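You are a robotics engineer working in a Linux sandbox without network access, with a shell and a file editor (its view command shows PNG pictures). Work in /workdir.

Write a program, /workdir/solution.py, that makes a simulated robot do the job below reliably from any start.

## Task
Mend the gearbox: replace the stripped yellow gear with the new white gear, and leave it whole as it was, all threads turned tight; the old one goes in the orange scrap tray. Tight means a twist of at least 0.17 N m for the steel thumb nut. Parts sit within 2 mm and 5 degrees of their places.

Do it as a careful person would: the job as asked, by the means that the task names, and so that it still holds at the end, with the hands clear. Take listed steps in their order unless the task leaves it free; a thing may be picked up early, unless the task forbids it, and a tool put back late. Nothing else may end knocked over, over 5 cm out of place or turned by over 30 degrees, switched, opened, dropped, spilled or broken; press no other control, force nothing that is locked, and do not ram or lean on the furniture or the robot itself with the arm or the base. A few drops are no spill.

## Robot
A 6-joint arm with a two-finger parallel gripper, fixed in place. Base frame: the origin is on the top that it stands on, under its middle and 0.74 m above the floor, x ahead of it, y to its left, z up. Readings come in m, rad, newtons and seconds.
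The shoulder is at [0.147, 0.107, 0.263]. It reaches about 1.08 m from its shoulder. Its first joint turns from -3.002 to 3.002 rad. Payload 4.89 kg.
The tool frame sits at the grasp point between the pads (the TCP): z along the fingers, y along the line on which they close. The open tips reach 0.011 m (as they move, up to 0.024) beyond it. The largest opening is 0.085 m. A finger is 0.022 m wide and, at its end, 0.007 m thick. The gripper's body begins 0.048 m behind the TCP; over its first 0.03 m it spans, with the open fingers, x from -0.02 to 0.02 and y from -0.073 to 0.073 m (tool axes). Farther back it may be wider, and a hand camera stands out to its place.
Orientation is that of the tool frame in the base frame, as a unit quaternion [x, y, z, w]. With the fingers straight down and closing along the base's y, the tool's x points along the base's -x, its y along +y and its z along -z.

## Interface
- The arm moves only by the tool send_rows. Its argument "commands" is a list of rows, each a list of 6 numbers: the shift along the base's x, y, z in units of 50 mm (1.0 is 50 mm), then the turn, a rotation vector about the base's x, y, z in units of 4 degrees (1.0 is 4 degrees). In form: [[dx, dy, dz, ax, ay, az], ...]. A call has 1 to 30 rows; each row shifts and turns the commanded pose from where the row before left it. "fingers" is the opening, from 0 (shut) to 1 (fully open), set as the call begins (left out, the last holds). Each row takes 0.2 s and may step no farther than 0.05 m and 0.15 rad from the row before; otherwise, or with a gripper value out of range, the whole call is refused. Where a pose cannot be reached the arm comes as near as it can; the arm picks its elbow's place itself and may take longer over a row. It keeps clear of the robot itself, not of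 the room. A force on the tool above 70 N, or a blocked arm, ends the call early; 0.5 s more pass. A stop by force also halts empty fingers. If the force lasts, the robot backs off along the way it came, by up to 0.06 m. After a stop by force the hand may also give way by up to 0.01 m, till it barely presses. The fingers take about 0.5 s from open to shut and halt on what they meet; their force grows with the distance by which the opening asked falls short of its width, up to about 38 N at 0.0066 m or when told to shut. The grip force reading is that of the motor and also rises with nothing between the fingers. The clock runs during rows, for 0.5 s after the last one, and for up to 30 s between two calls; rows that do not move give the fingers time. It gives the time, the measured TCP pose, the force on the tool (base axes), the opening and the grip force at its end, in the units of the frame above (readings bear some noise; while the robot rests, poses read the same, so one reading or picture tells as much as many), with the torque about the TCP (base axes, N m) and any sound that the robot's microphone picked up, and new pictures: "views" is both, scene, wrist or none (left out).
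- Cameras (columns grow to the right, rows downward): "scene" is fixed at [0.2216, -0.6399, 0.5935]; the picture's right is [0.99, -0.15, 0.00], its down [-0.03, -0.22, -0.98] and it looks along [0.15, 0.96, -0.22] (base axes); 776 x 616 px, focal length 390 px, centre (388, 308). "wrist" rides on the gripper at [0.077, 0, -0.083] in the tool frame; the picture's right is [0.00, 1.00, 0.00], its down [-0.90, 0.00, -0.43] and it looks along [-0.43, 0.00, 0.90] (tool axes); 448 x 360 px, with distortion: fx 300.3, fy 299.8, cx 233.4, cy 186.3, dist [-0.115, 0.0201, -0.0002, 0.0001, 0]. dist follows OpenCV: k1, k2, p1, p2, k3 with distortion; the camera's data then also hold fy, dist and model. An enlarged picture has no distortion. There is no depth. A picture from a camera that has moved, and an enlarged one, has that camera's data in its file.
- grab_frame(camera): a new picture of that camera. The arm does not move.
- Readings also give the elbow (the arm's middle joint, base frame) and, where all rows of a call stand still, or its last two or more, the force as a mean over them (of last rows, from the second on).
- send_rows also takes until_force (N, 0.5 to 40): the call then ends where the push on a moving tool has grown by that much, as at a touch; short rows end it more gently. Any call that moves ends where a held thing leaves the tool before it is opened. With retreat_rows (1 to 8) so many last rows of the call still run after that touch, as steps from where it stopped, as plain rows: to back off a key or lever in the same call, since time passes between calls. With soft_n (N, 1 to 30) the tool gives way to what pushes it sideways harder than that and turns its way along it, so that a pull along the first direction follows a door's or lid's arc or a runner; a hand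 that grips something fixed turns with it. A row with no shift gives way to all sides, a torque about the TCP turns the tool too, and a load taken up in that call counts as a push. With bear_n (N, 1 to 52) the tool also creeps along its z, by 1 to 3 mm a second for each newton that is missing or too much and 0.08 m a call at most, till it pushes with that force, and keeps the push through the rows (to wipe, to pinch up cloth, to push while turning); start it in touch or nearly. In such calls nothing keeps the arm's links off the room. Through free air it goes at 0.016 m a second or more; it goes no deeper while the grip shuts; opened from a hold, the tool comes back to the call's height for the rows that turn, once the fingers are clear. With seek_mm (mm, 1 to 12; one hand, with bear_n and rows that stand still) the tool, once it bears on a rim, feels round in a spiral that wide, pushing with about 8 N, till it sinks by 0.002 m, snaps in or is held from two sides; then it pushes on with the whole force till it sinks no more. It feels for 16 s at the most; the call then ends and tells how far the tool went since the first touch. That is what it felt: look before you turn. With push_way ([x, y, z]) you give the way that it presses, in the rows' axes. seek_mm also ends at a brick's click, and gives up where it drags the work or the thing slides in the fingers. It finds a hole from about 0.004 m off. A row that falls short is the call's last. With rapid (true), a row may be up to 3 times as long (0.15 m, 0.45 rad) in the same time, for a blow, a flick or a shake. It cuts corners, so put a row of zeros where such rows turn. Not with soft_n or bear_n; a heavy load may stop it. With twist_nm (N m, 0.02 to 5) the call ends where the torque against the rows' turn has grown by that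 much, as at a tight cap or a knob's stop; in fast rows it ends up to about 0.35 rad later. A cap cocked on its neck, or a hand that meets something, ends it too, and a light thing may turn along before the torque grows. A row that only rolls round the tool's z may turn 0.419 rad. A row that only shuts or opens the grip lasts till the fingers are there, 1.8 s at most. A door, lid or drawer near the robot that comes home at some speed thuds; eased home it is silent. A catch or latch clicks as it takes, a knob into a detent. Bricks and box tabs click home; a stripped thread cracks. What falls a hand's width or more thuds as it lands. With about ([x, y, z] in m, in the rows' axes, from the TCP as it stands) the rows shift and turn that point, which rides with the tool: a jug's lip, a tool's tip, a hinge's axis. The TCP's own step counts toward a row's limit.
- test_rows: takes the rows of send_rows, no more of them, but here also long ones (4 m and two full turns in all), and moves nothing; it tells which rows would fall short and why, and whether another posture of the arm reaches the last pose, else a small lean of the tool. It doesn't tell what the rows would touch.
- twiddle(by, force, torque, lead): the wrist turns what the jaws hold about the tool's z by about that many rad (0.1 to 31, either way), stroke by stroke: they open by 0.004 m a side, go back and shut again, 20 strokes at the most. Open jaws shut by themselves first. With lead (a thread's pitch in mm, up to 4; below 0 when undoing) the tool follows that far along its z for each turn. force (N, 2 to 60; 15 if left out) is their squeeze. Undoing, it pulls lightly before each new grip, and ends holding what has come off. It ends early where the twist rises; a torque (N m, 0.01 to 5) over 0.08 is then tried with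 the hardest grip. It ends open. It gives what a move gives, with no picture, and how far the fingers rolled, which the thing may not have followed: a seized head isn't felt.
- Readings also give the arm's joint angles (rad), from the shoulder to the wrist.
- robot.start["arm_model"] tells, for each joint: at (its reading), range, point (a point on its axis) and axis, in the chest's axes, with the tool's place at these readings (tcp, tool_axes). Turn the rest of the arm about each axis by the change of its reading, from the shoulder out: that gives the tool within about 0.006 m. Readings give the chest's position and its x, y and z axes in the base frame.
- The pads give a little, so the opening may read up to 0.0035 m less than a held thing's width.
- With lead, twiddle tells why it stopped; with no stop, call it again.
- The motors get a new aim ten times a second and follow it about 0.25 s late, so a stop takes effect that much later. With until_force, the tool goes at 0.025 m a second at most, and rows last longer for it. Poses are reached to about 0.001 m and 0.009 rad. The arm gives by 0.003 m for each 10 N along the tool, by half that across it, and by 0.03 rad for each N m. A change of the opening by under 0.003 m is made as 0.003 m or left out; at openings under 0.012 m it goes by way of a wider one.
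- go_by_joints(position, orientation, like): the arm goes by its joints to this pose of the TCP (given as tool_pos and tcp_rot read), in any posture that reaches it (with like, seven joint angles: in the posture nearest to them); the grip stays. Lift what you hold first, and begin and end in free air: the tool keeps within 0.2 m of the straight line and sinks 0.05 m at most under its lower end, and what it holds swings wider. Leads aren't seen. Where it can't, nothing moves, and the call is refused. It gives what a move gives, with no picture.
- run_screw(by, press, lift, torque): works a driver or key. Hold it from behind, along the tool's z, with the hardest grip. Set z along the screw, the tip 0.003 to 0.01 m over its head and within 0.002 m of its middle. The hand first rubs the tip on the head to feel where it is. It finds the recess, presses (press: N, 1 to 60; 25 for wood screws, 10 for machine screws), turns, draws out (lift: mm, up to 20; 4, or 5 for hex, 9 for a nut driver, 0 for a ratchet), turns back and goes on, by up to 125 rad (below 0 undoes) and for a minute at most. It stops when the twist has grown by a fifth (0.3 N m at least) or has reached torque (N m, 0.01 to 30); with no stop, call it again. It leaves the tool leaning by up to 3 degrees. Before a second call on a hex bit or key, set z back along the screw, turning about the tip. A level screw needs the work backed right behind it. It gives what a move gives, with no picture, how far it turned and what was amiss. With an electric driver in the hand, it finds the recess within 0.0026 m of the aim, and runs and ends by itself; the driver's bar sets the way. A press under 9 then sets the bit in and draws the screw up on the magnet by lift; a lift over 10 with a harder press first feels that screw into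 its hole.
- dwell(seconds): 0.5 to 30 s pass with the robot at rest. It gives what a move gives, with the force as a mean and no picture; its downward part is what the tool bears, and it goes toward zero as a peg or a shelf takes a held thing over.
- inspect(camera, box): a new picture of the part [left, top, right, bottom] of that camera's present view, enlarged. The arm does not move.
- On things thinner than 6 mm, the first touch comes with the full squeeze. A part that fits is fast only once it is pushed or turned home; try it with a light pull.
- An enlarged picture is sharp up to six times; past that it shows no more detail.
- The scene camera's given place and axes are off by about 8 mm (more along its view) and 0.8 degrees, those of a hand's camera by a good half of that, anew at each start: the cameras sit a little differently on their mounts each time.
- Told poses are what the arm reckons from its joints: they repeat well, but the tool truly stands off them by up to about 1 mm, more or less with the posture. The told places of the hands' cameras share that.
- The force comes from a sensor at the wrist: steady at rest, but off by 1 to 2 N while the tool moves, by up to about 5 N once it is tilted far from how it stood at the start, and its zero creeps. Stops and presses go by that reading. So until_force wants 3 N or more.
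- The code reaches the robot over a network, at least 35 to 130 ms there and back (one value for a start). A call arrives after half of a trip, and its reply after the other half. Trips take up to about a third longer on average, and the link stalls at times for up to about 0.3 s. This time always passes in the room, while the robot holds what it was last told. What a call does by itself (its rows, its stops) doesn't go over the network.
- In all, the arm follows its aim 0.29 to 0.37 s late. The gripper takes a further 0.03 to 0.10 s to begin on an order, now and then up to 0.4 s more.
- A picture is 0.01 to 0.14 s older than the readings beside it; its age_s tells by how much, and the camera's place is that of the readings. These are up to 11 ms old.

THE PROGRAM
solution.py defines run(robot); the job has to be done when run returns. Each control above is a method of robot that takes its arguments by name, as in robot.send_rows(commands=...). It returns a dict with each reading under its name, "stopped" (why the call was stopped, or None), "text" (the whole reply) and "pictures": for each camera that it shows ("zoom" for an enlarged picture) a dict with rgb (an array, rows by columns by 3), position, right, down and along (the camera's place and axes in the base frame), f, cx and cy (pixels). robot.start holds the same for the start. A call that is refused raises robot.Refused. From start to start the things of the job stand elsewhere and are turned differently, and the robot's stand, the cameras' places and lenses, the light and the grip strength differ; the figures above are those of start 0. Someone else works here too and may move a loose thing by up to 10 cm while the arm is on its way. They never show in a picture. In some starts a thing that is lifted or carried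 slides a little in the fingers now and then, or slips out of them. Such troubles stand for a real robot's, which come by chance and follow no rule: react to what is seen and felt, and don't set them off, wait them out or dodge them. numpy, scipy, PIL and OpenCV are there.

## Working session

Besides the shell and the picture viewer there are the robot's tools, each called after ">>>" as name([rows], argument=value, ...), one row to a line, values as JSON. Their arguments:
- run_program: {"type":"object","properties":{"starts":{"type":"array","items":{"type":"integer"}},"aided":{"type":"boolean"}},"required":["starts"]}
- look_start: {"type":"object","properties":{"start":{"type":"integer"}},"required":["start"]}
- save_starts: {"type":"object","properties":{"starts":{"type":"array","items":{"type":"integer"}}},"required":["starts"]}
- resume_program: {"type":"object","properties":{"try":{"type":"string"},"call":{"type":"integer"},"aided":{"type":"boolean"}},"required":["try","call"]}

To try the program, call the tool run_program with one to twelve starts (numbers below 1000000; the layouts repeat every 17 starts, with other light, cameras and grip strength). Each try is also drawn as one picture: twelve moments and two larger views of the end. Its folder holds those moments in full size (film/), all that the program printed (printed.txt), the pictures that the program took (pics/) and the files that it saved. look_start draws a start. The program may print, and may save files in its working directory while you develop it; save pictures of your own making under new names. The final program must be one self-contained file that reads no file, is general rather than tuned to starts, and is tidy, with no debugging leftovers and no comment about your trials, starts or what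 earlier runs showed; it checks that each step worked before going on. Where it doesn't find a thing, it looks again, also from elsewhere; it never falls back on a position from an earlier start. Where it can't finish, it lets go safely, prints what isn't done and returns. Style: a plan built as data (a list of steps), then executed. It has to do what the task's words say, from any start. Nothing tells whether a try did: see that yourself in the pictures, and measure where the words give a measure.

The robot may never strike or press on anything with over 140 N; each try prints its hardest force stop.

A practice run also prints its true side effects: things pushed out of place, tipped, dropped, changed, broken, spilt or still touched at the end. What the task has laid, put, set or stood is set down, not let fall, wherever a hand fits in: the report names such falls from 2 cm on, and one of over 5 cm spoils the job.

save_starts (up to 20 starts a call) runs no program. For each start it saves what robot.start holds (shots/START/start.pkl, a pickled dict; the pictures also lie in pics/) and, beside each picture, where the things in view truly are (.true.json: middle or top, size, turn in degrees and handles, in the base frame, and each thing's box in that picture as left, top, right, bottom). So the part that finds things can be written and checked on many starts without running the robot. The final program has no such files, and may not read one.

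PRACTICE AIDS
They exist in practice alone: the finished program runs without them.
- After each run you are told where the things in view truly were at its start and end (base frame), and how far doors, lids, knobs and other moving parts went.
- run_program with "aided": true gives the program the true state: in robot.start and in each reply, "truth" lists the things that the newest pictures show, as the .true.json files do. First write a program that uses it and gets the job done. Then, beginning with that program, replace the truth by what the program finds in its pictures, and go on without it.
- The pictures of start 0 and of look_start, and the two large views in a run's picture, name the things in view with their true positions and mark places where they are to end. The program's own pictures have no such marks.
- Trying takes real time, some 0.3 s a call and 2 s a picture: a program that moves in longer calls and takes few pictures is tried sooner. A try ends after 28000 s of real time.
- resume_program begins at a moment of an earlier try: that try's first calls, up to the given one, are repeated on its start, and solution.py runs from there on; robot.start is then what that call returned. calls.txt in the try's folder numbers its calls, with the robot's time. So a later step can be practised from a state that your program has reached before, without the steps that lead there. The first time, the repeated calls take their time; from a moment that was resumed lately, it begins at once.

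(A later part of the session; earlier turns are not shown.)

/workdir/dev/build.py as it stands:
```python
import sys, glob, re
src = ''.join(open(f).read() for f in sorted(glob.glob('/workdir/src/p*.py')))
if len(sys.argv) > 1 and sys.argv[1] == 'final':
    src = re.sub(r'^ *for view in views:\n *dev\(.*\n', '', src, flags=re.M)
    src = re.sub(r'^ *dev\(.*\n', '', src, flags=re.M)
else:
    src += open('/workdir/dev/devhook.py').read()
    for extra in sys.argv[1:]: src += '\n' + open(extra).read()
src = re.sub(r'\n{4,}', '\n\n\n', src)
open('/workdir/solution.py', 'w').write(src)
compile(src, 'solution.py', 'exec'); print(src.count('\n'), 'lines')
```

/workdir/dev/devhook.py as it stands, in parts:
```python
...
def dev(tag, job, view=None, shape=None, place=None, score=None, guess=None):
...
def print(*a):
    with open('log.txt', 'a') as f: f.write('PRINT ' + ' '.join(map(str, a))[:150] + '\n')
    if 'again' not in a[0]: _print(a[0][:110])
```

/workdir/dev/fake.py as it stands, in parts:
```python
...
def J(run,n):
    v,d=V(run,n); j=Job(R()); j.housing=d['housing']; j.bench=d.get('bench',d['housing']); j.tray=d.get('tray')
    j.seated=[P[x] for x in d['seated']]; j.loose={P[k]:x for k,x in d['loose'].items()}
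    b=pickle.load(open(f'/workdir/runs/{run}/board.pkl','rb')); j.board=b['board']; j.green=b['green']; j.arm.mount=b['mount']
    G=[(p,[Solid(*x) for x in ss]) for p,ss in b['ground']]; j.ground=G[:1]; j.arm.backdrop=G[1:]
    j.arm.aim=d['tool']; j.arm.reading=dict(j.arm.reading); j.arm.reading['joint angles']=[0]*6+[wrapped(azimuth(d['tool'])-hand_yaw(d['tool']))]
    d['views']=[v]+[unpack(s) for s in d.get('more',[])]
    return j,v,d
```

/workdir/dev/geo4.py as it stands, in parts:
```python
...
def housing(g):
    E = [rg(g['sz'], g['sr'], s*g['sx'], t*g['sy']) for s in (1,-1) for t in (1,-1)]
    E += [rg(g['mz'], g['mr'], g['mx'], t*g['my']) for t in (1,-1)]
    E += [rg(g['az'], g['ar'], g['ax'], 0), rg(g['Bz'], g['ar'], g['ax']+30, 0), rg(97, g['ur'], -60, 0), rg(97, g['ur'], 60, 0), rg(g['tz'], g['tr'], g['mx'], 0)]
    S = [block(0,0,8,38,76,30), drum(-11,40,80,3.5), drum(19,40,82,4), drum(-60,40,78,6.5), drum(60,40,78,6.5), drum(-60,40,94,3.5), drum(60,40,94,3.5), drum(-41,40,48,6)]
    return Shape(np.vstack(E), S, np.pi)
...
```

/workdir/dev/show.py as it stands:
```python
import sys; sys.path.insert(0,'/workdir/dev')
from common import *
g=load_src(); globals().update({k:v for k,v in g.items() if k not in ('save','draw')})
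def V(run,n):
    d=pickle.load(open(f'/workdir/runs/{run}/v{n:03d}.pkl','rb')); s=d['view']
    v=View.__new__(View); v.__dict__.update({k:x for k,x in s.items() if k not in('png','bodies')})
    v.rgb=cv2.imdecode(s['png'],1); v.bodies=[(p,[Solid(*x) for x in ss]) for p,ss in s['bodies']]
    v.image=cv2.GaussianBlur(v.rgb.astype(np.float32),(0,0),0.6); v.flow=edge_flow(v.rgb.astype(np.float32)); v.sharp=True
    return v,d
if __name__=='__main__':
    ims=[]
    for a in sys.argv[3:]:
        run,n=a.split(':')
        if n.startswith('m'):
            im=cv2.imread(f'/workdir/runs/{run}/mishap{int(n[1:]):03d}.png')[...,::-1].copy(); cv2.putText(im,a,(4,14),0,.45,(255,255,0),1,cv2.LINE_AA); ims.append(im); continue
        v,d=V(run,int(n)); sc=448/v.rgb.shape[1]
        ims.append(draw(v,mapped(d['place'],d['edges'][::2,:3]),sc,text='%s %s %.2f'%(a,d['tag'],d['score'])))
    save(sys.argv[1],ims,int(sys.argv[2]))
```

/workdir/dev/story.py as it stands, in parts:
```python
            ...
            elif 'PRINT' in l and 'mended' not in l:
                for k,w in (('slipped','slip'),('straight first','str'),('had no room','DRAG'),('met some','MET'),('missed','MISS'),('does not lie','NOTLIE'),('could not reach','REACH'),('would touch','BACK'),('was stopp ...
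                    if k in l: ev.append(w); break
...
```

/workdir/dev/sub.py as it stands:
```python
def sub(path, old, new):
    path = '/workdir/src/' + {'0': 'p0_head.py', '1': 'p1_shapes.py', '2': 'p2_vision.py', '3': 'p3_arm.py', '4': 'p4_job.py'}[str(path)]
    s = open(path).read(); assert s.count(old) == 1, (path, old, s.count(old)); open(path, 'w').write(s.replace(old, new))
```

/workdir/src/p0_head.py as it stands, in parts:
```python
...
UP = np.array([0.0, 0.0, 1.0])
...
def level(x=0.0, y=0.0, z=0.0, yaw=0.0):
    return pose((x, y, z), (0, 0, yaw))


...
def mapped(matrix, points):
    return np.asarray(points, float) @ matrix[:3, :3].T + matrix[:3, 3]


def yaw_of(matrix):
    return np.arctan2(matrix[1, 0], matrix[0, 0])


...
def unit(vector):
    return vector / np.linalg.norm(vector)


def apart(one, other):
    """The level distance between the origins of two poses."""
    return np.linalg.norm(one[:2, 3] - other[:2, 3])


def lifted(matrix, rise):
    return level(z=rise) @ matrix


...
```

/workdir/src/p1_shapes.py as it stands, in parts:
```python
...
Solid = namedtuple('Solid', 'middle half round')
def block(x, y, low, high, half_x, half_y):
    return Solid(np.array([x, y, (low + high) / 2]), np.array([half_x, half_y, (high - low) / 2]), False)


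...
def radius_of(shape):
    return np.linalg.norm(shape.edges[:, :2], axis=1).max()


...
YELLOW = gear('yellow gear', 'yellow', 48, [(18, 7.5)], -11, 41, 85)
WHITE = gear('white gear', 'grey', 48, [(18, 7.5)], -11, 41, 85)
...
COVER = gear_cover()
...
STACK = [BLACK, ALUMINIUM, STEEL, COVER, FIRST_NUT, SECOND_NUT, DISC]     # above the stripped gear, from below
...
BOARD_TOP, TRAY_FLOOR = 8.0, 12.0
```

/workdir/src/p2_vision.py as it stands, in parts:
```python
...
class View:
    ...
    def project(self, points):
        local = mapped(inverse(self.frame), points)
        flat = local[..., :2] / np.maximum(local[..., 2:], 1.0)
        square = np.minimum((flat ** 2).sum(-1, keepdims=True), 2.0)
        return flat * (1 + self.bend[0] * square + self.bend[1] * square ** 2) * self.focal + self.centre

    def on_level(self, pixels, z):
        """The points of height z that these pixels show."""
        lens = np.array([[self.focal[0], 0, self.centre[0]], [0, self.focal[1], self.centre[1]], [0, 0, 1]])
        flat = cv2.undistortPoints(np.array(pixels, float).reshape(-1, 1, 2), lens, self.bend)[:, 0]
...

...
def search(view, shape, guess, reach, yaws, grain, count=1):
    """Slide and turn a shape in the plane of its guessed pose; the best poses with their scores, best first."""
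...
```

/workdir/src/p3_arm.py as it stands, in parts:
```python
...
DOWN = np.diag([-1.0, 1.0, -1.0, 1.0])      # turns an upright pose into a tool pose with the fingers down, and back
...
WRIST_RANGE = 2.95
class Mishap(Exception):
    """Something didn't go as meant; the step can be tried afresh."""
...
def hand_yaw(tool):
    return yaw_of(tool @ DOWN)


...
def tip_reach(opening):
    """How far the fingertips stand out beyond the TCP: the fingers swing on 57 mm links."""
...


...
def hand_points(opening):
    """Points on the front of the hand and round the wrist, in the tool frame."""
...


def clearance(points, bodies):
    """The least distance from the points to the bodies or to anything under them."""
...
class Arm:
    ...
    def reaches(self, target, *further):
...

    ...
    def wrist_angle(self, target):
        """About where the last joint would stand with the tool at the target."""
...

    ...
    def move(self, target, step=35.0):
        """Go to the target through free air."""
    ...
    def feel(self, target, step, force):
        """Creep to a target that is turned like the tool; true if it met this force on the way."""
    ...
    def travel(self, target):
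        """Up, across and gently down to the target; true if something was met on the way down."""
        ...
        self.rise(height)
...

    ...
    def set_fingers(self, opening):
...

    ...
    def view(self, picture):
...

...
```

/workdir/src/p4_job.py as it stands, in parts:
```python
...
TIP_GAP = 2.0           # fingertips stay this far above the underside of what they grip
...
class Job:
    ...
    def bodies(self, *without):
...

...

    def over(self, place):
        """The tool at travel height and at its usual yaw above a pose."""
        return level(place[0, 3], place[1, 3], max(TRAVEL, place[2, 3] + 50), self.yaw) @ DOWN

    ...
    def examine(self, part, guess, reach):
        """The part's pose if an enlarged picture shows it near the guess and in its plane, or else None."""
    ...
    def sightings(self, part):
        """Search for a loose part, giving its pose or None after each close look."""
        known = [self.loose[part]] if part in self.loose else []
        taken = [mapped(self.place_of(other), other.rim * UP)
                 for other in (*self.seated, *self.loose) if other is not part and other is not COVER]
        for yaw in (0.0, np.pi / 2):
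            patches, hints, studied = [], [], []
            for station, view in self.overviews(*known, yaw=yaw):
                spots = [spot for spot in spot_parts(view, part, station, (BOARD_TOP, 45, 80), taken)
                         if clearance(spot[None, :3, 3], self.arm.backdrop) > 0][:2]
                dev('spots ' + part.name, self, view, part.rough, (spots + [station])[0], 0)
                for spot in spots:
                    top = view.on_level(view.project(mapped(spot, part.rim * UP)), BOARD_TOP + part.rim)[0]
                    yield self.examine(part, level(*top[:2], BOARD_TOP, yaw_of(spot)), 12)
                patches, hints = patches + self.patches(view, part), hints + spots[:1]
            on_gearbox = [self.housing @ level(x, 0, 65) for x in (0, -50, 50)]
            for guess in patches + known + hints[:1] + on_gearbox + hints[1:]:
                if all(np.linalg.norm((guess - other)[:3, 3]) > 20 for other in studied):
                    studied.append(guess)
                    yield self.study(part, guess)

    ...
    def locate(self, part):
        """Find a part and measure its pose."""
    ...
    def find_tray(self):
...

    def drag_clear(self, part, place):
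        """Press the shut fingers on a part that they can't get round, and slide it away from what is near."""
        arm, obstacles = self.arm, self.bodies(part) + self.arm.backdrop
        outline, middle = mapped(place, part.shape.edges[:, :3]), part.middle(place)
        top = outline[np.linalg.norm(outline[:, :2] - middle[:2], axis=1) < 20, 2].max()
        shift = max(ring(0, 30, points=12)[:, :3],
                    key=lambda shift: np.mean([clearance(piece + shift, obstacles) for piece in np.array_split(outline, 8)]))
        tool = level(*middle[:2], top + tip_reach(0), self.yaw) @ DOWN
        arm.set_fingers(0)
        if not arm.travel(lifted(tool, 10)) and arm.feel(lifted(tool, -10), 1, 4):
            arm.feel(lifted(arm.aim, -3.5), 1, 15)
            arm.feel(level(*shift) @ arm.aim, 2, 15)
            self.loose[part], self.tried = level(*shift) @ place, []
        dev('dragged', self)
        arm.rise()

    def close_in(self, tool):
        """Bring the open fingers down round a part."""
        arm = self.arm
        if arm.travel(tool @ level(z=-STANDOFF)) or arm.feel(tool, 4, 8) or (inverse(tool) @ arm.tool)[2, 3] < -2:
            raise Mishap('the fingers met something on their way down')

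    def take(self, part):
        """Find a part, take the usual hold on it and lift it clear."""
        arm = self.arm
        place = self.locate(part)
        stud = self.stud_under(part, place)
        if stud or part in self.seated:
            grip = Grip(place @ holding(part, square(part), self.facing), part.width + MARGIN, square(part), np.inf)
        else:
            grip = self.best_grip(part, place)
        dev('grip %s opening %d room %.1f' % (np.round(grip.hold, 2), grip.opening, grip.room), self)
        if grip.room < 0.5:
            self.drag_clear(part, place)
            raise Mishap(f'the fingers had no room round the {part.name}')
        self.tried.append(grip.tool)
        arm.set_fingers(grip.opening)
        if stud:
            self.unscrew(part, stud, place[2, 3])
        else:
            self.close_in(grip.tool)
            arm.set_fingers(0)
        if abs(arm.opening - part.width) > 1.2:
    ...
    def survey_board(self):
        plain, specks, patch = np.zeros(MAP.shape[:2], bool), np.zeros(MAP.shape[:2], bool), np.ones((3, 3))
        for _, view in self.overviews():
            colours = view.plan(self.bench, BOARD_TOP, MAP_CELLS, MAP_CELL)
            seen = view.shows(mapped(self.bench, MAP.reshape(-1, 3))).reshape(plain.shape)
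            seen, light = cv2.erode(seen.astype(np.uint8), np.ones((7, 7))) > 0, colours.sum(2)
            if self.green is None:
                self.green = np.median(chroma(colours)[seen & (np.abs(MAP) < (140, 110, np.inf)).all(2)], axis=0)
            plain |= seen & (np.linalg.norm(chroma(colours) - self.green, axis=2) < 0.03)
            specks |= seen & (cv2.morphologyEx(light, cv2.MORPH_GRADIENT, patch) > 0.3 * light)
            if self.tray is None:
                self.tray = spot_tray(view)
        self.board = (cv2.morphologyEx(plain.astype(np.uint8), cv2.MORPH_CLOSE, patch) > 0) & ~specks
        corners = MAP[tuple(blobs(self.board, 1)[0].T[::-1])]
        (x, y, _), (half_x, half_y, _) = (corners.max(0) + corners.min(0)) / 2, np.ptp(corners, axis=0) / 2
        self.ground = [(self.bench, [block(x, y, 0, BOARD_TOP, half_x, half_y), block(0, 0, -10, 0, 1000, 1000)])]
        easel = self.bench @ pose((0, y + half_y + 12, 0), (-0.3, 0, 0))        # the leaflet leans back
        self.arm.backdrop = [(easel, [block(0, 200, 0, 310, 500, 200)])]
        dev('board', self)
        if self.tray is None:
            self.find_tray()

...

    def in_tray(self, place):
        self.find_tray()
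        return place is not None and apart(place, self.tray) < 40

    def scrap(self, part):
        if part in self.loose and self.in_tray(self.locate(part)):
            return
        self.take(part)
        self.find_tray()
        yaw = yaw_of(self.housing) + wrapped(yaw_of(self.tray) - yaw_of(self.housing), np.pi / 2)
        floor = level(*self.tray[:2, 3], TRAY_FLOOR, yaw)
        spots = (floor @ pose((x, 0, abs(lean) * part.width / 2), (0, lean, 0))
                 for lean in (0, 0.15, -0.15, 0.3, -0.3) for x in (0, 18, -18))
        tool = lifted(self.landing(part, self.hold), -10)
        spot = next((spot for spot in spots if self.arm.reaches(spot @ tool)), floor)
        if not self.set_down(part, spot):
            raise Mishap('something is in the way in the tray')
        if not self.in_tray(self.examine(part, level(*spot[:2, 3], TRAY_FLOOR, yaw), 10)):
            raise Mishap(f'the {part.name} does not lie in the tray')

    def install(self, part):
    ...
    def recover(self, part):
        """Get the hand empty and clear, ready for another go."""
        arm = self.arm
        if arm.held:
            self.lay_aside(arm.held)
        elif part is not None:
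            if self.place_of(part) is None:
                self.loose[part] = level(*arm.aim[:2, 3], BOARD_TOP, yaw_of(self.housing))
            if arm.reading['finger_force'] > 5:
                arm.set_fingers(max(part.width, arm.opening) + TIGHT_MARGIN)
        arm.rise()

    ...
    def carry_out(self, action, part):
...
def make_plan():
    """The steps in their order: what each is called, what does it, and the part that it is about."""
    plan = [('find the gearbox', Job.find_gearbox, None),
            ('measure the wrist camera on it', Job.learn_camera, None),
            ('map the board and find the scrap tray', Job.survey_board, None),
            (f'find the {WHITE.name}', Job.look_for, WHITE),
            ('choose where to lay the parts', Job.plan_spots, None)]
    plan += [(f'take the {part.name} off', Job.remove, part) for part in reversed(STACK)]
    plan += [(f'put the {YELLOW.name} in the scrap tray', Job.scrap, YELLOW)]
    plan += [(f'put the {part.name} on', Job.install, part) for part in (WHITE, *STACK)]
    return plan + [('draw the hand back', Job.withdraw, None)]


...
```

```bash
cd /workdir && for r in 017 018 019 021; do python dev/story.py $r 160; done 2>/dev/null | grep -v "^   find white" | awk '/^==/{h=$0;next}{if(h){print h;h=""};print}' | head -120
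```

```text
== 103 FAILED
   put second nut o : w
== 104 FAILED
   put blue cover o : w w w w
== 109 FAILED
   put blue cover o : w
== 113 FAILED
   take black off : D NOTLIE NOTLIE NOTLIE NOTLIE NOTLIE NOTLIE NOTLIE <Gave up: it kept going wrong. Not done: take the black>
== 114 FAILED
   take black off : D NOTLIE
   put black on : NOGO NOGO NOGO NOGO NOGO NOGO slip NOGO <Gave up: it kept going wrong. Not done: put the black >
== 115 FAILED
   take first nut o : D slip
== 116 FAILED
   put white on : D <Gave up: the white gear is not to be seen. Not done: p>
== 117 FAILED
   take first nut o : D REACH REACH REACH REACH REACH REACH REACH <Gave up: it kept going wrong. Not done: take the first>
== 127 MENDED
   put blue cover o : w
== 129 FAILED
   take steel off : D <Gave up: the steel gear is not to be seen. Not done: t>
== 130 FAILED
   drop red disc : D S26:.36/31 S27:.21/86 S28:.97/0
   drop second nut : D g(36,8.0) str
   drop first nut : D S69:.59/89 g(84,1.6) slip S83:.56/89 g(84,2.1) str
   drop blue cover : D S103:.34/20 S104:.91/0
   drop steel : D S123:.45/174 S124:.38/178 S125:.77/0
   drop black : D S152:.75/0
   drop yellow : D S171:.68/63 g(-36,2.7) str
   drop white : D g(-12,8.0) str slip
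== 131 FAILED
   drop red disc : D S28:.33/46 S29:.37/37 S30:.96/0
   drop second nut : D NOTLIE NOTLIE NOTLIE slip NOTLIE NOTLIE NOTLIE NOTLIE
   drop first nut : D g(-24,8.0) REACH S102:.98/43 g(24,6.1) str
   drop steel : D S130:.62/130 g(-96,7.2) str
   drop black : D S161:.69/179 g(143,8.0) str S176:.44/89 g(60,8.0) str
   drop yellow : D S196:.69/137 g(119,3.6) str
   drop white : D S213:.93/0
== 132 FAILED
   drop second nut : D NOTLIE NOTLIE NOTLIE
   drop first nut : D S62:.70/89 g(72,8.0) str
   drop steel : D S90:.97/13
   drop aluminium : D S109:.01/179 g(143,5.4) MET S123:.00/179 g(155,8.0) str
   drop black : D S141:.71/46 g(-12,8.0) str
   drop yellow : D S161:.10/12 S162:.72/129 g(107,1.7) MET S176:.21/174 S177:.69/129 g(143,1.9) str
   drop white : D S194:.47/175 g(143,8.0) MISS S208:.21/12 S209:.35/127 S210:.00/11
== 133 FAILED
   drop red disc : D MISS
   drop second nut : D NOTLIE NOTLIE slip NOTLIE NOTLIE NOTLIE NOTLIE NOTLIE slip
   drop blue cover : D S101:.22/32 S102:.37/86 S103:.91/0
   drop steel : D S122:.84/138 g(155,7.2) str S137:.50/90 g(84,8.0) str
   drop aluminium : D S157:.86/157 g(131,2.8) MET S171:.91/157 g(131,-0.9) DRAG S185:.82/158 g(131,2.8) MET S199:.83/157 g(155,1.7) MET S213:.88/157 g(131,0.1) DRAG S227:.96/157 g(
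   drop black : D S287:.35/131 S288:.43/155 g(119,4.0) MET S302:.56/155 g(119,-0.9) DRAG S316:.57/156 g(119,2.0) MET S330:.54/155 g(119,-2.1) DRAG S344:.52/156 g(131,3.6) MET S
   drop yellow : D S399:.72/179 g(143,8.0) MET S413:.72/179 g(143,3.4) str S428:.77/90 g(84,8.0) str
== 134 FAILED
   drop red disc : D S25:.72/87 g(84,4.5) str REACH
   drop second nut : D S47:.62/90 g(-72,2.7) str
   drop first nut : D MISS
   drop blue cover : D g(0,-10.2) STOP S89:.43/62 S90:.30/65 S91:.13/69 S92:.10/76 S93:.42/68 S94:.37/37 S95:.50/19 S96:.93/0
   drop steel : D S115:.80/0
   drop aluminium : D S134:0.01/3 S135:.83/0 S136:.98/0
   drop black : D S155:0.04/165 S156:.71/124 g(96,1.4) str
   drop yellow : D S174:.74/179 g(143,8.0) str
   drop white : D S191:.98/12 MET g(-24,1.9) MET g(24,1.8) str
== 135 FAILED
   drop red disc : D S25:.20/79 S26:.37/60 S27:.27/66 S28:.18/29 S29:.12/84 S30:.34/43 S31:.10/11 S32:.81/64 g(-96,-74.6) BACK S46:.60/88 g(0,-inf) BACK S60:.00/68 S61:.45/82 S62:
   drop blue cover : D g(0,1.5) MET g(0,1.6) MET g(0,1.1) MET g(0,2.3) str
   drop black : D S203:.62/15
   drop yellow : D S222:.71/179 g(143,3.0) MET S236:.73/179 g(143,1.5) str
   drop white : D g(0,2.5)
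== 136 FAILED
   drop red disc : D S25:.32/40 S26:.39/19 S27:.96/0
   drop second nut : D S49:.08/21 S50:.87/0
   drop first nut : D S75:.76/90 g(60,2.4) REACH S89:.75/89 g(60,4.9) REACH S103:.73/89 g(60,3.4) REACH S117:.77/89 g(60,6.4) REACH S131:.73/89 g(60,4.9) REACH S145:.77/89 g(60,3.2
   drop blue cover : D g(0,-8.6) STOP S198:.49/65 S199:.49/66 S200:.39/39 S201:.17/67 S202:.32/63 S203:.60/5 g(0,-7.7) STOP S219:.30/63 S220:.44/61 S221:.28/63 S222:.28/66 S223:.30/
   drop steel : D S244:.03/49 S245:.55/179 g(143,2.7) MISS S259:.71/177 g(143,2.2) MISS S273:.52/4 S274:.75/0
   drop aluminium : D S293:.20/2 S294:.92/0
   drop black : D S313:.88/179 g(143,8.0) str
== 137 FAILED
   drop red disc : D S28:.45/27 S29:.13/33 S30:.12/49 S31:.14/39 S32:.09/84 S33:.25/14 S34:.44/39 S35:.07/71 S48:.76/89 g(-107,-47.1) BACK S62:.14/68 S63:.18/36 S64:.33/62 S65:.16
   drop second nut : D S237:.53/92 S238:.12/93 S239:.08/135 S240:.92/0 S241:.26/126 S242:.24/175 S243:.35/45 S256:.47/90 S257:.99/90 g(60,2.0) MISS S271:.64/47 g(72,-13.1) STOP S285
== 138 FAILED
   drop red disc : D S25:.07/50 S26:.04/28 S27:.16/90 S28:.32/69 S29:.13/41 S30:.97/0
   drop second nut : D S52:.94/0
   drop blue cover : D S82:.48/36 S83:.89/0
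   drop steel : D S102:.71/1 S103:.71/0
   drop black : D S130:.67/146 g(119,8.0) str
   drop yellow : D S148:.15/145 S149:.31/89 S150:.48/0 S151:.04/143 S152:.10/115 S153:.01/152 S154:.02/158 S155:.11/174 S168:.17/145 S169:.35/89 S170:.23/137 S171:.47/0 S172:.05
   drop white : D S192:.15/89 S193:.98/179 g(143,8.0) str
== 139 FAILED
   drop steel : D S66:.96/41 g(-12,6.0) str
   drop black : D S94:.80/0
   drop yellow : D S113:.68/134 g(107,3.7) MET S127:.72/134 g(143,1.0) str
   drop white : D S144:.35/134 S145:.37/134 S146:.97/35
== 140 FAILED
   drop first nut : D S59:.75/90 g(60,1.1) str
   drop steel : D S87:.39/139 S88:.59/179 g(155,3.2) MISS S102:.27/136 S103:.43/5 S104:.53/127 g(96,8.0) MISS S118:.57/130 g(96,2.0) str
   drop black : D S146:.74/0
   drop yellow : D S165:.75/0
   drop white : MISS S180:.95/0 D S196:.93/14
== 146 FAILED
   drop red disc : D g(12,8.0) str
   drop second nut : D S36:.20/14 S37:.72/146 g(-119,1.3) str
   drop first nut : D S58:.23/54 S59:.74/151 g(-119,1.0) MISS
   drop blue cover : D MET S89:.99/6 g(0,2.6) str
   drop steel : D S110:0.01/13 S111:.87/129 g(107,8.0) str
   drop aluminium : D S129:.04/169 S130:.22/140 S131:.86/169 g(143,-1.1) DRAG S145:.21/143 S146:.20/144 S147:.98/0
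   drop black : D S166:.04/139 S167:.19/136 S168:.17/84 S169:.55/48 g(36,8.0) str
   drop white : slip D MISS S195:.42/176 g(167,-1.3) DRAG S209:.49/3 g(-12,4.8) MISS S225:.42/176 g(167,2.2) MISS S239:.48/3 g(-12,6.4) MISS S255:.41/176 g(167,2.2) MISS S269:.
== 202 MENDED
   put blue cover o : MET
== 203 MENDED
   put first nut on : NOGO
== 204 MENDED
   put blue cover o : w
== 205 MENDED
   take blue cover  : slip
== 206 MENDED
   put aluminium on : MET
== 207 MENDED
```

```bash
cd /workdir && cat > dev/mkresume.py <<'EOF'
"""mkresume.py run N step_name -> dev/x_resume.py : restores the Job state of vNNN.pkl and runs the plan from that step"""
import sys,pickle,base64,zlib
run,n,step=sys.argv[1],int(sys.argv[2]),sys.argv[3]; count=int(sys.argv[4]) if len(sys.argv)>4 else 99
d=pickle.load(open(f'/workdir/runs/{run}/v{n:03d}.pkl','rb')); b=pickle.load(open(f'/workdir/runs/{run}/board.pkl','rb'))
st={k:d[k] for k in ('housing','bench','tray','seated','loose')}; st['b']=b
blob=base64.b64encode(zlib.compress(pickle.dumps(st))).decode()
open('/workdir/dev/x_resume.py','w').write(f'''
import base64, zlib
def run(robot):
    st = pickle.loads(zlib.decompress(base64.b64decode({blob!r})))
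    robot.start = robot.grab_frame(camera='wrist')
    job = Job(robot); P = {{p.name: p for p in (WHITE, YELLOW, *STACK)}}; b = st['b']
    job.housing, job.bench, job.tray = st['housing'], st['bench'], st['tray']
    job.seated = [P[x] for x in st['seated']]; job.loose = {{P[k]: x for k, x in st['loose'].items()}}
    job.board, job.green, job.arm.mount = b['board'], b['green'], b['mount']
    G = [(p, [Solid(*x) for x in ss]) for p, ss in b['ground']]; job.ground, job.arm.backdrop = G[:1], G[1:]
    dev('board', job)
    plan = make_plan(); k = next(i for i, s in enumerate(plan) if {step!r} in s[0])
    for name, action, part in plan[k:k + {count}]:
        try:
            dev('step ' + name, job); job.carry_out(action, part)
        except Exception as trouble:
            dev('gave up', job); print(f'Gave up: {{trouble}}'); return
    print('The gearbox is mended.')
''')
EOF
cp -r src src_023
PYTHONPATH=dev python - <<'EOF'
from sub import sub
sub(4,"""            arm.feel(lifted(arm.aim, -3.5), 1, 15)
            arm.feel(level(*shift) @ arm.aim, 2, 15)
""","""            arm.feel(lifted(arm.aim, -2), 1, 15)
            dev('pressed', self)
            arm.feel(level(*shift) @ arm.aim, 2, 30)
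""")
EOF
python dev/mkresume.py 023_start224 101 "put the blue cover on" 1 && python dev/build.py dev/x_resume.py
```

```text
1528 lines
```

>>> resume_program(try="023_start224", call=461, aided=true)

```text
start 224: the program crashed; ended at 1125 s after 1 calls; force stops 0; side effects: gear worn was dropped, not set down; picture: runs/024_start224/film.png
truly, at the start (base frame, m): new white gear middle [0.84, 0.1, 0.017], turned 24.0 degrees; black gear middle [0.564, 0.095, 0.059], turned 0.0 degrees; aluminium gear middle [0.534, 0.095, 0.068], turned 0.0 degrees; steel output gear middle [0.564, 0.095, 0.082], turned 0.0 degrees; blue gear cover middle [0.545, 0.095, 0.082], turned 0.0 degrees; red output disc middle [0.564, 0.095, 0.092], turned 0.0 degrees; steel thumb nut middle [0.485, 0.095, 0.093], turned 0.0 degrees; steel thumb nut middle [0.605, 0.095, 0.093], turned 0.0 degrees; stripped yellow gear middle [0.534, 0.095, 0.05], turned 0.0 degrees; gear scrap top [0.305, 0.165, 0.012], turned 0.0 degrees
truly, at the end (base frame, m): new white gear middle [0.533, 0.095, 0.05], turned 27.0 degrees; black gear middle [0.563, 0.095, 0.059], turned 1.0 degrees; aluminium gear middle [0.533, 0.095, 0.068], turned 2.0 degrees; steel output gear middle [0.563, 0.095, 0.082], turned -62.0 degrees; blue gear cover middle [0.529, 0.033, 0.012], turned -2.0 degrees; red output disc middle [0.735, 0.095, 0.013], turned 0.0 degrees; steel thumb nut middle [0.416, 0.026, 0.015], turned -82.0 degrees; steel thumb nut middle [0.655, -0.036, 0.015], turned -66.0 degrees; stripped yellow gear middle [0.317, 0.15, 0.021], turned 0.0 degrees; gear scrap top [0.305, 0.165, 0.012], turned 0.0 degrees; gearbox housing middle [0.544, 0.095, 0.053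], turned 0.0 degrees; green work board middle [0.545, 0.075, 0.009], turned 0.0 degrees; orange scrap tray middle [0.305, 0.165, 0.021], turned 0.0 degrees; gearbox leaflet middle [0.509, 0.409, 0.133], turned 3.0 degrees
Traceback (most recent call last):
  File "solution.py", line 1516, in run
    job = Job(robot); P = {p.name: p for p in (WHITE, YELLOW, *STACK)}; b = st['b']
  File "solution.py", line 847, in __init__
    self.arm = Arm(robot)
               ~~~^^^^^^^
  File "solution.py", line 658, in __init__
    self.aim = self.tool        # the commanded pose
               ^^^^^^^^^
  File "solution.py", line 668, in tool
    return pose(1000 * np.array(self.reading['tool_pos']), Rotation.from_quat(self.reading['tcp_rot']).as_rotvec())
                                ~~~~~~~~~~~~^^^^^^^^^^^^
KeyError: 'tool_pos'
```

```bash
cd /workdir && sed -i "s/    robot.start = robot.grab_frame(camera='wrist')/    robot.start = robot.send_rows(commands=[[0] * 6], views='both')/" dev/mkresume.py && python dev/mkresume.py 023_start224 101 "put the blue cover on" 1 && python dev/build.py dev/x_resume.py && grep -n "arm.feel(lifted(arm.aim, -2), 1, 15)" -A3 src/p4_job.py
```

```text
1528 lines
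301:            arm.feel(lifted(arm.aim, -2), 1, 15)
302-            dev('pressed', self)
303-            arm.feel(level(*shift) @ arm.aim, 2, 30)
304-            self.loose[part], self.tried = level(*shift) @ place, []
```

>>> resume_program(try="023_start224", call=461, aided=true)

```text
start 224: the program ran to its end; ended at 1526 s after 229 calls; force stops 0; side effects: gear worn was dropped, not set down; picture: runs/025_start224/film.png
truly, at the start (base frame, m): new white gear middle [0.84, 0.1, 0.017], turned 24.0 degrees; black gear middle [0.564, 0.095, 0.059], turned 0.0 degrees; aluminium gear middle [0.534, 0.095, 0.068], turned 0.0 degrees; steel output gear middle [0.564, 0.095, 0.082], turned 0.0 degrees; blue gear cover middle [0.545, 0.095, 0.082], turned 0.0 degrees; red output disc middle [0.564, 0.095, 0.092], turned 0.0 degrees; steel thumb nut middle [0.485, 0.095, 0.093], turned 0.0 degrees; steel thumb nut middle [0.605, 0.095, 0.093], turned 0.0 degrees; stripped yellow gear middle [0.534, 0.095, 0.05], turned 0.0 degrees; gear scrap top [0.305, 0.165, 0.012], turned 0.0 degrees
truly, at the end (base frame, m): new white gear middle [0.534, 0.095, 0.05], turned 27.0 degrees; black gear middle [0.563, 0.095, 0.059], turned 1.0 degrees; aluminium gear middle [0.533, 0.095, 0.068], turned 2.0 degrees; steel output gear middle [0.563, 0.095, 0.082], turned -62.0 degrees; blue gear cover middle [0.531, 0.028, 0.012], turned -2.0 degrees; red output disc middle [0.735, 0.095, 0.013], turned 0.0 degrees; steel thumb nut middle [0.416, 0.026, 0.015], turned -82.0 degrees; steel thumb nut middle [0.655, -0.036, 0.015], turned -66.0 degrees; stripped yellow gear middle [0.318, 0.149, 0.021], turned 0.0 degrees; gear scrap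 top [0.305, 0.165, 0.012], turned 0.0 degrees; gearbox housing middle [0.545, 0.095, 0.053], turned 0.0 degrees; green work board middle [0.545, 0.075, 0.009], turned 0.0 degrees; orange scrap tray middle [0.305, 0.165, 0.021], turned 0.0 degrees; gearbox leaflet middle [0.509, 0.409, 0.133], turned 3.0 degrees
Gave up: it kept going wrong
```

```bash
cd /workdir && grep -E "pressed|dragged|truth|grip \[" runs/025_start224/log.txt | cut -c1-200 | head -24
```

```text
1128.7 grip [10.  0.  2.] opening 44 room -4.2 tcp [540.0 33.1 137.0] yaw -1.9 lean [-0.00 0.00] F [0.0 0.5 0.0] M [-0.07 -0.02 -0.02] w 36.0 ff 0  
1143.0 pressed tcp [530.1 32.9 39.5] yaw 0.1 lean [0.00 0.00] F [-1.1 0.7 5.4] M [-0.05 0.04 -0.02] w 0.0 ff 30  
1147.2 dragged tcp [530.5 2.7 37.2] yaw 0.1 lean [0.00 0.00] F [0.1 0.3 0.1] M [-0.04 -0.01 -0.03] w 0.0 ff 32  
        truth blue gear cover [0.53, 0.032, 0.012] -2.0 180
1170.4 grip [10.  0.  2.] opening 44 room -3.5 tcp [530.2 32.0 137.2] yaw -1.9 lean [-0.00 -0.23] F [-0.1 0.4 0.1] M [-0.05 -0.05 -0.01] w 36.0 ff 0  
1184.4 pressed tcp [531.0 32.8 39.6] yaw 0.2 lean [0.00 -0.23] F [-1.3 0.5 5.6] M [-0.03 0.01 -0.03] w 0.0 ff 30  
1188.6 dragged tcp [530.3 2.1 37.8] yaw 0.2 lean [0.00 -0.23] F [0.3 0.5 -0.3] M [-0.06 0.02 -0.02] w 0.0 ff 32  
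        truth blue gear cover [0.53, 0.032, 0.012] -2.0 180
1211.8 grip [10.  0.  2.] opening 44 room -3.5 tcp [530.4 31.8 136.9] yaw -1.9 lean [-0.23 0.23] F [0.2 0.2 -0.2] M [0.00 0.01 -0.02] w 36.0 ff 0  
1225.8 pressed tcp [530.3 32.1 39.7] yaw 0.3 lean [-0.00 -0.00] F [-1.2 0.6 6.1] M [-0.03 0.02 -0.03] w 0.0 ff 30  
1230.1 dragged tcp [530.3 2.0 37.3] yaw 0.3 lean [0.11 0.00] F [-0.2 0.5 -0.1] M [-0.06 -0.06 -0.03] w 0.0 ff 32  
        truth blue gear cover [0.53, 0.032, 0.012] -2.0 180
1252.8 grip [0. 0. 2.] opening 44 room -3.8 tcp [530.2 32.6 137.5] yaw -2.2 lean [-0.22 0.23] F [0.0 0.3 0.0] M [-0.04 -0.04 -0.03] w 36.0 ff 0  
1267.3 pressed tcp [530.7 32.3 39.4] yaw 0.0 lean [-0.11 0.23] F [-0.8 1.0 5.8] M [-0.09 0.07 -0.02] w 0.0 ff 30  
1271.5 dragged tcp [530.6 1.9 37.2] yaw 0.0 lean [-0.23 0.23] F [0.1 1.0 -0.1] M [-0.11 -0.01 -0.03] w 0.0 ff 32  
        truth blue gear cover [0.53, 0.032, 0.012] -2.0 180
1293.9 grip [10.  0.  2.] opening 44 room -3.5 tcp [530.2 32.4 137.8] yaw -2.1 lean [0.11 -0.00] F [0.0 0.5 -0.1] M [-0.07 -0.05 -0.02] w 36.0 ff 0  
1308.5 pressed tcp [530.8 32.6 39.8] yaw -0.1 lean [0.23 -0.00] F [-1.5 0.6 5.6] M [-0.06 -0.07 -0.01] w 0.0 ff 30  
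1312.7 dragged tcp [530.7 2.3 38.1] yaw -0.1 lean [0.34 -0.00] F [-0.2 0.9 -0.3] M [-0.12 -0.06 -0.03] w 0.0 ff 33  
        truth blue gear cover [0.53, 0.031, 0.012] -2.0 180
1336.2 grip [0. 0. 2.] opening 44 room -3.6 tcp [531.0 31.5 137.2] yaw -2.3 lean [0.12 0.23] F [0.2 0.6 0.1] M [-0.07 0.00 -0.01] w 36.0 ff 0  
1350.6 pressed tcp [531.3 31.6 39.9] yaw 0.2 lean [-0.00 0.23] F [-1.4 0.6 5.5] M [-0.05 -0.04 -0.02] w 0.0 ff 30  
1354.8 dragged tcp [531.1 1.5 37.1] yaw 0.2 lean [0.11 0.23] F [-0.1 0.4 -0.7] M [-0.04 -0.04 -0.01] w 0.0 ff 32  
        truth blue gear cover [0.53, 0.031, 0.012] -2.0 180
```

```bash
cd /workdir && python - <<'EOF'
import glob,re
for f in sorted(glob.glob('runs/0*/log.txt')):
    L=open(f).read().split('\n'); step=''; 
    for i,l in enumerate(L):
        if ' step ' in l: step=l[12:45]
        if 'slipped out' in l and not any('INJECT drop' in x for x in L[max(0,i-2):i]):
            g=[x for x in L[max(0,i-12):i] if 'gripped' in x]
            t0=float(g[-1].split()[0]) if g else 0
            m=re.search(r'([\d.]+) mishap tcp (\[.*?\])',L[i+1])
            if m: print(f.split('/')[1],step,'| dt %.1f'%(float(m.group(1))-t0),'from',re.search(r'tcp (\[.*?\])',g[-1]).group(1) if g else '', 'at',m.group(2),'|',L[i+2][8:100] if 'truth' in L[i+2] else '')
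EOF
```

```text
018_start114 put the black gear on | dt 2.1 from [755.5 -25.4 30.3] at [754.7 -25.3 88.7] | truth new white gear [0.533, 0.095, 0.05] yaw -22.0 tilt 0
018_start115 take the first thumb nut off | dt 2.6 from [430.2 143.8 35.3] at [430.1 143.5 113.4] | truth new white gear [0.799, 0.123, 0.017] yaw -9.0 tilt 0
019_start130 drop first thumb nut | dt 1.9 from [443.1 79.4 40.2] at [442.9 79.5 93.7] | truth steel thumb nut [0.439, 0.084, 0.02] -91.0 90 | steel thumb nut [0.745, 0.055, 0.015] 
019_start130 drop white gear | dt 11.0 from [662.4 187.3 32.0] at [761.9 -25.6 82.1] | truth new white gear [0.763, -0.024, 0.017] 136.0 0
019_start131 drop second thumb nut | dt 1.8 from [734.1 142.7 34.0] at [733.8 142.6 82.2] | truth steel thumb nut [0.485, 0.095, 0.093] 0.0 0 | steel thumb nut [0.737, 0.143, 0.015] 13
019_start133 drop second thumb nut | dt 1.6 from [736.4 93.9 33.9] at [735.8 94.2 68.1] | truth steel thumb nut [0.485, 0.095, 0.093] 0.0 0 | steel thumb nut [0.737, 0.095, 0.015] 99
019_start133 drop second thumb nut | dt 8.8 from [735.8 94.1 35.4] at [736.0 95.0 46.3] | truth steel thumb nut [0.485, 0.095, 0.093] 0.0 0 | steel thumb nut [0.736, 0.095, 0.015] 10
019_start146 drop white gear | dt 3.1 from [85.7 -688.2 31.2] at [85.8 -687.7 137.3] | truth new white gear [0.086, -0.687, 0.017] 100.0 0 | steel output gear [0.016, -0.491, 0.01
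021_start205 take the blue cover off | dt 4.1 from [544.5 95.1 103.0] at [544.9 -5.5 137.4] | truth 
021_start208 take the first thumb nut off | dt 5.5 from [484.9 95.3 123.1] at [423.1 65.1 140.1] | truth 
021_start208 take the first thumb nut off | dt 11.8 from [448.3 54.2 35.8] at [499.6 -4.5 145.9] | truth 
021_start209 take the first thumb nut off | dt 7.7 from [484.2 94.7 123.8] at [380.0 42.8 138.3] | truth 
021_start209 put the white gear on | dt 2.1 from [702.8 44.5 30.0] at [701.9 44.6 88.9] | truth 
023_start220 take the first thumb nut off | dt 5.0 from [483.2 95.5 123.3] at [447.4 131.7 140.5] | truth steel thumb nut [0.457, 0.125, 0.025] -1.0 43 | steel thumb nut [0.746, 0.145, 0.015] 
023_start220 take the first thumb nut off | dt 1.6 from [443.4 127.3 44.1] at [443.1 127.1 79.8] | truth steel thumb nut [0.458, 0.124, 0.026] 14.0 51 | steel thumb nut [0.746, 0.145, 0.015] 
023_start220 take the first thumb nut off | dt 2.0 from [446.0 126.3 46.3] at [446.4 125.7 101.1] | truth steel thumb nut [0.457, 0.126, 0.027] 100.0 90 | steel thumb nut [0.746, 0.145, 0.015]
023_start220 put the steel gear on | dt 2.3 from [663.2 -4.7 31.8] at [662.6 -5.0 108.2] | truth steel output gear [0.662, -0.008, 0.022] -7.0 0
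```

```bash
cd /workdir && PYTHONPATH=dev python - <<'EOF'
from sub import sub
import re
s=open('src/p4_job.py').read()
a=s.index("    def drag_clear"); b=s.index("    def close_in")
s=s[:a]+'''    def pushes(self, part, place, opening):
        """The straight pushes on a part that have room: how free it lies then, the tool's first pose and its shift."""
        obstacles, middle = self.bodies(part) + self.arm.backdrop, part.middle(place)
        outline = mapped(place, part.shape.edges[:, :3])
        least, height = min(clearance(outline, obstacles), 0) - 1, outline[:, 2].min() + TIP_GAP + tip_reach(opening)
        for heading, turn in product(yaw_of(place) + np.radians(np.arange(0, 360, 15)), (0, np.pi)):
            way = level(yaw=heading)[:3, 0]
            start = middle + way * (((outline - middle) @ way).min() - 16)
            tool, hand = level(*start[:2], height, heading + turn) @ DOWN, hand_points(opening)
            shifts = way * np.linspace(0, radius_of(part.shape) + 20, 8)[:, None]
            if (abs(self.arm.wrist_angle(tool)) < WRIST_RANGE and self.floor_under(middle + shifts[-1]) > 0
                    and all(clearance(mapped(tool, hand) + shift, obstacles) > 1
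                            and clearance(outline + shift, obstacles) > least for shift in shifts)):
                room = np.mean([clearance(piece + shifts[-1], obstacles) for piece in np.array_split(outline, 8)])
                yield room, tool, level(*shifts[-1])

    def push_clear(self, part, place):
        """Push a part that the fingers can't get round away from what is near; false if there is no way to."""
        arm, opening = self.arm, part.width / 3
        for _, tool, shift in sorted(self.pushes(part, place, opening), key=first, reverse=True):
            if arm.reaches(tool, shift @ tool):
                arm.set_fingers(opening)
                if not arm.travel(tool):
                    arm.feel(shift @ tool, 3, 8)
                    dev('pushed', self)
                    self.loose[part], self.tried = level(*(arm.tool - tool)[:2, 3]) @ place, []
                    arm.move(level(*-4 * unit(shift[:3, 3])) @ arm.aim)
                return True
        return False

'''+s[b:]
open('src/p4_job.py','w').write(s)
sub(4,"""        if grip.room < 0.5:
            self.drag_clear(part, place)
            raise""","""        if grip.room < 0.5 and (self.push_clear(part, place) or grip.room < -3):
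            raise""")
sub(4,"""    def over(self, place):""",'''    def floor_under(self, point):
        """The height of the tray's floor, the board or the table, whichever is under a point."""
        below = level(*point[:2], -1)
        if self.tray is not None and apart(below, self.tray) < 50:
            return TRAY_FLOOR
        return BOARD_TOP if clearance(below[None, :3, 3], self.ground[:1]) < 0 else 0.0

    def over(self, place):''')
sub(4,"""                    top = view.on_level(view.project(mapped(spot, part.rim * UP)), BOARD_TOP + part.rim)[0]
                    yield self.examine(part, level(*top[:2], BOARD_TOP, yaw_of(spot)), 12)
""","""                    floor = self.floor_under(spot[:3, 3])
                    top = view.on_level(view.project(mapped(spot, part.rim * UP)), floor + part.rim)[0]
                    yield self.examine(part, level(*top[:2], floor, yaw_of(spot)), 12)
""")
sub(4,"""        self.ground = [(self.bench, [block(x, y, 0, BOARD_TOP, half_x, half_y), block(0, 0, -10, 0, 1000, 1000)])]
""","""        board, table = block(x, y, 0, BOARD_TOP, half_x, half_y), block(0, 0, -10, 0, 1000, 1000)
        self.ground = [(self.bench, [board]), (self.bench, [table])]
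""")
sub(4,"""                self.loose[part] = level(*arm.aim[:2, 3], BOARD_TOP, yaw_of(self.housing))""",
"""                self.loose[part] = level(*arm.aim[:2, 3], self.floor_under(arm.aim[:3, 3]), yaw_of(self.housing))""")
sub(4,'''    def in_tray(self, place):
        self.find_tray()
        return place is not None and apart(place, self.tray) < 40

    def scrap(self, part):
        if part in self.loose and self.in_tray(self.locate(part)):
            return
        self.take(part)
''','''    def scrap(self, part):
        self.take(part)
''')
sub(4,'''        if not self.in_tray(self.examine(part, level(*spot[:2, 3], TRAY_FLOOR, yaw), 10)):
            raise Mishap(f'the {part.name} does not lie in the tray')
''','''        self.loose[part] = level(*spot[:2, 3], TRAY_FLOOR, yaw)

    def check_scrap(self, part):
        place = self.examine(part, self.loose[part], 10)
        self.loose[part] = self.locate(part) if place is None else place
        self.find_tray()
        if apart(self.loose[part], self.tray) > 40:
            self.scrap(part)
            raise Mishap(f'the {part.name} did not lie in the tray')
''')
sub(4,"""    plan += [(f'put the {YELLOW.name} in the scrap tray', Job.scrap, YELLOW)]
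""","""    plan += [(f'put the {YELLOW.name} in the scrap tray', Job.scrap, YELLOW),
             ('see that it lies there', Job.check_scrap, YELLOW)]
""")
EOF
sed -i 's/job.ground, job.arm.backdrop = G\[:1\], G\[1:\]/job.ground, job.arm.backdrop = [(G[0][0], [s]) for p, ss in G[:-1] for s in ss], G[-1:]/' dev/mkresume.py
sed -i 's/j.ground=G\[:1\]; j.arm.backdrop=G\[1:\]/j.ground=[(G[0][0],[s]) for p,ss in G[:-1] for s in ss]; j.arm.backdrop=G[-1:]/' dev/fake.py
sed -i "s/('had no room','DRAG')/('had no room','PUSH')/" dev/story.py
cat > /tmp/t.py <<'EOF'
import sys; sys.path.insert(0,'/workdir/dev')
from fake import *
j,v,d=J('023_start224',101)
t=time.time()
for r,tool,sh in j.pushes(COVER,d['place'],10): print(round(r,1),tool[:3,3].round(),round(np.degrees(hand_yaw(tool))),sh[:3,3].round())
print(time.time()-t, j.floor_under(np.array([305,165,0])), j.floor_under(np.array([545,0,0])), j.floor_under(np.array([545,-120,0])))
EOF
python /tmp/t.py; python dev/mkresume.py 023_start224 101 "put the blue cover on" 1 && python dev/build.py dev/x_resume.py
```

```text
0.31290340423583984 12.0 8.0 0.0
1551 lines
```

```bash
cd /workdir && cat > /tmp/t.py <<'EOF'
import sys; sys.path.insert(0,'/workdir/dev')
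from fake import *
j,v,d=J('023_start224',101)
place=d['place']; part=COVER; opening=10
print(place.round(2), j.housing[:3,3], j.loose.keys())
obstacles, middle = j.bodies(part) + j.arm.backdrop, part.middle(place)
outline = mapped(place, part.shape.edges[:, :3])
print('least',clearance(outline,obstacles))
height=outline[:, 2].min() + TIP_GAP + tip_reach(opening)
for heading, turn in product(yaw_of(place) + np.radians([0,180]), (0, np.pi)):
    way = level(yaw=heading)[:3, 0]
    start = middle + way * (((outline - middle) @ way).min() - 16)
    tool, hand = level(*start[:2], height, heading + turn) @ DOWN, hand_points(opening)
    shifts = way * np.linspace(0, radius_of(part.shape) + 20, 8)[:, None]
    print(round(np.degrees(heading)),turn, j.arm.wrist_angle(tool), [round(clearance(mapped(tool, hand) + s, obstacles),1) for s in shifts],[round(clearance(outline + s, obstacles),1) for s in shifts])
EOF
python /tmp/t.py
```

```text
[[  1.     0.03   0.   530.28]
 [ -0.03   1.     0.    33.29]
 [  0.     0.     1.     8.  ]
 [  0.     0.     0.     1.  ]] [545.06  95.65   0.48] dict_keys([red disc, second thumb nut, first thumb nut, yellow gear, blue cover])
least 2.9661701016106505
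-2 0 0.1165852858266958 [np.float64(0.9), np.float64(4.8), np.float64(4.9), np.float64(5.4), np.float64(5.9), np.float64(6.4), np.float64(6.9), np.float64(7.4)] [np.float64(3.0), np.float64(3.5), np.float64(4.0), np.float64(4.5), np.float64(5.0), np.float64(5.5), np.float64(6.0), np.float64(6.5)]
-2 3.141592653589793 -3.0250073677630973 [np.float64(0.9), np.float64(4.8), np.float64(4.9), np.float64(5.4), np.float64(5.9), np.float64(6.4), np.float64(6.9), np.float64(7.4)] [np.float64(3.0), np.float64(3.5), np.float64(4.0), np.float64(4.5), np.float64(5.0), np.float64(5.5), np.float64(6.0), np.float64(6.5)]
178 0 -3.0587318541907393 [np.float64(10.5), np.float64(10.0), np.float64(9.5), np.float64(9.0), np.float64(8.5), np.float64(8.0), np.float64(7.5), np.float64(7.0)] [np.float64(3.0), np.float64(2.7), np.float64(0.4), np.float64(-10.6), np.float64(-7.7), np.float64(-7.6), np.float64(-7.6), np.float64(-7.6)]
178 3.141592653589793 0.08286079939905378 [np.float64(10.5), np.float64(10.0), np.float64(9.5), np.float64(9.0), np.float64(8.5), np.float64(8.0), np.float64(7.5), np.float64(7.0)] [np.float64(3.0), np.float64(2.7), np.float64(0.4), np.float64(-10.6), np.float64(-7.7), np.float64(-7.6), np.float64(-7.6), np.float64(-7.6)]
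```

```bash
cd /workdir && PYTHONPATH=dev python -c "
from sub import sub
sub(4,'.min() - 16)','.min() - 14)')" && python dev/build.py dev/x_resume.py
```

```text
1551 lines
```

>>> resume_program(try="023_start224", call=461, aided=true)

```text
start 224: the program ran to its end; ended at 1311 s after 118 calls; force stops 0; side effects: gear worn was dropped, not set down; picture: runs/026_start224/film.png
truly, at the start (base frame, m): new white gear middle [0.84, 0.1, 0.017], turned 24.0 degrees; black gear middle [0.564, 0.095, 0.059], turned 0.0 degrees; aluminium gear middle [0.534, 0.095, 0.068], turned 0.0 degrees; steel output gear middle [0.564, 0.095, 0.082], turned 0.0 degrees; blue gear cover middle [0.545, 0.095, 0.082], turned 0.0 degrees; red output disc middle [0.564, 0.095, 0.092], turned 0.0 degrees; steel thumb nut middle [0.485, 0.095, 0.093], turned 0.0 degrees; steel thumb nut middle [0.605, 0.095, 0.093], turned 0.0 degrees; stripped yellow gear middle [0.534, 0.095, 0.05], turned 0.0 degrees; gear scrap top [0.305, 0.165, 0.012], turned 0.0 degrees
truly, at the end (base frame, m): new white gear middle [0.534, 0.095, 0.05], turned 27.0 degrees; black gear middle [0.564, 0.095, 0.059], turned 1.0 degrees; aluminium gear middle [0.534, 0.095, 0.068], turned 2.0 degrees; steel output gear middle [0.564, 0.095, 0.082], turned -62.0 degrees; blue gear cover middle [0.555, 0.032, 0.012], turned -2.0 degrees; red output disc middle [0.735, 0.095, 0.013], turned 0.0 degrees; steel thumb nut middle [0.416, 0.026, 0.015], turned -82.0 degrees; steel thumb nut middle [0.655, -0.036, 0.015], turned -66.0 degrees; stripped yellow gear middle [0.318, 0.15, 0.021], turned 0.0 degrees; gear scrap top [0.305, 0.165, 0.012], turned 0.0 degrees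; green work board middle [0.545, 0.075, 0.009], turned 0.0 degrees; gearbox housing middle [0.545, 0.095, 0.053], turned 0.0 degrees; orange scrap tray middle [0.305, 0.165, 0.021], turned 0.0 degrees; gearbox leaflet middle [0.509, 0.409, 0.133], turned 3.0 degrees
Gave up: it kept going wrong
```

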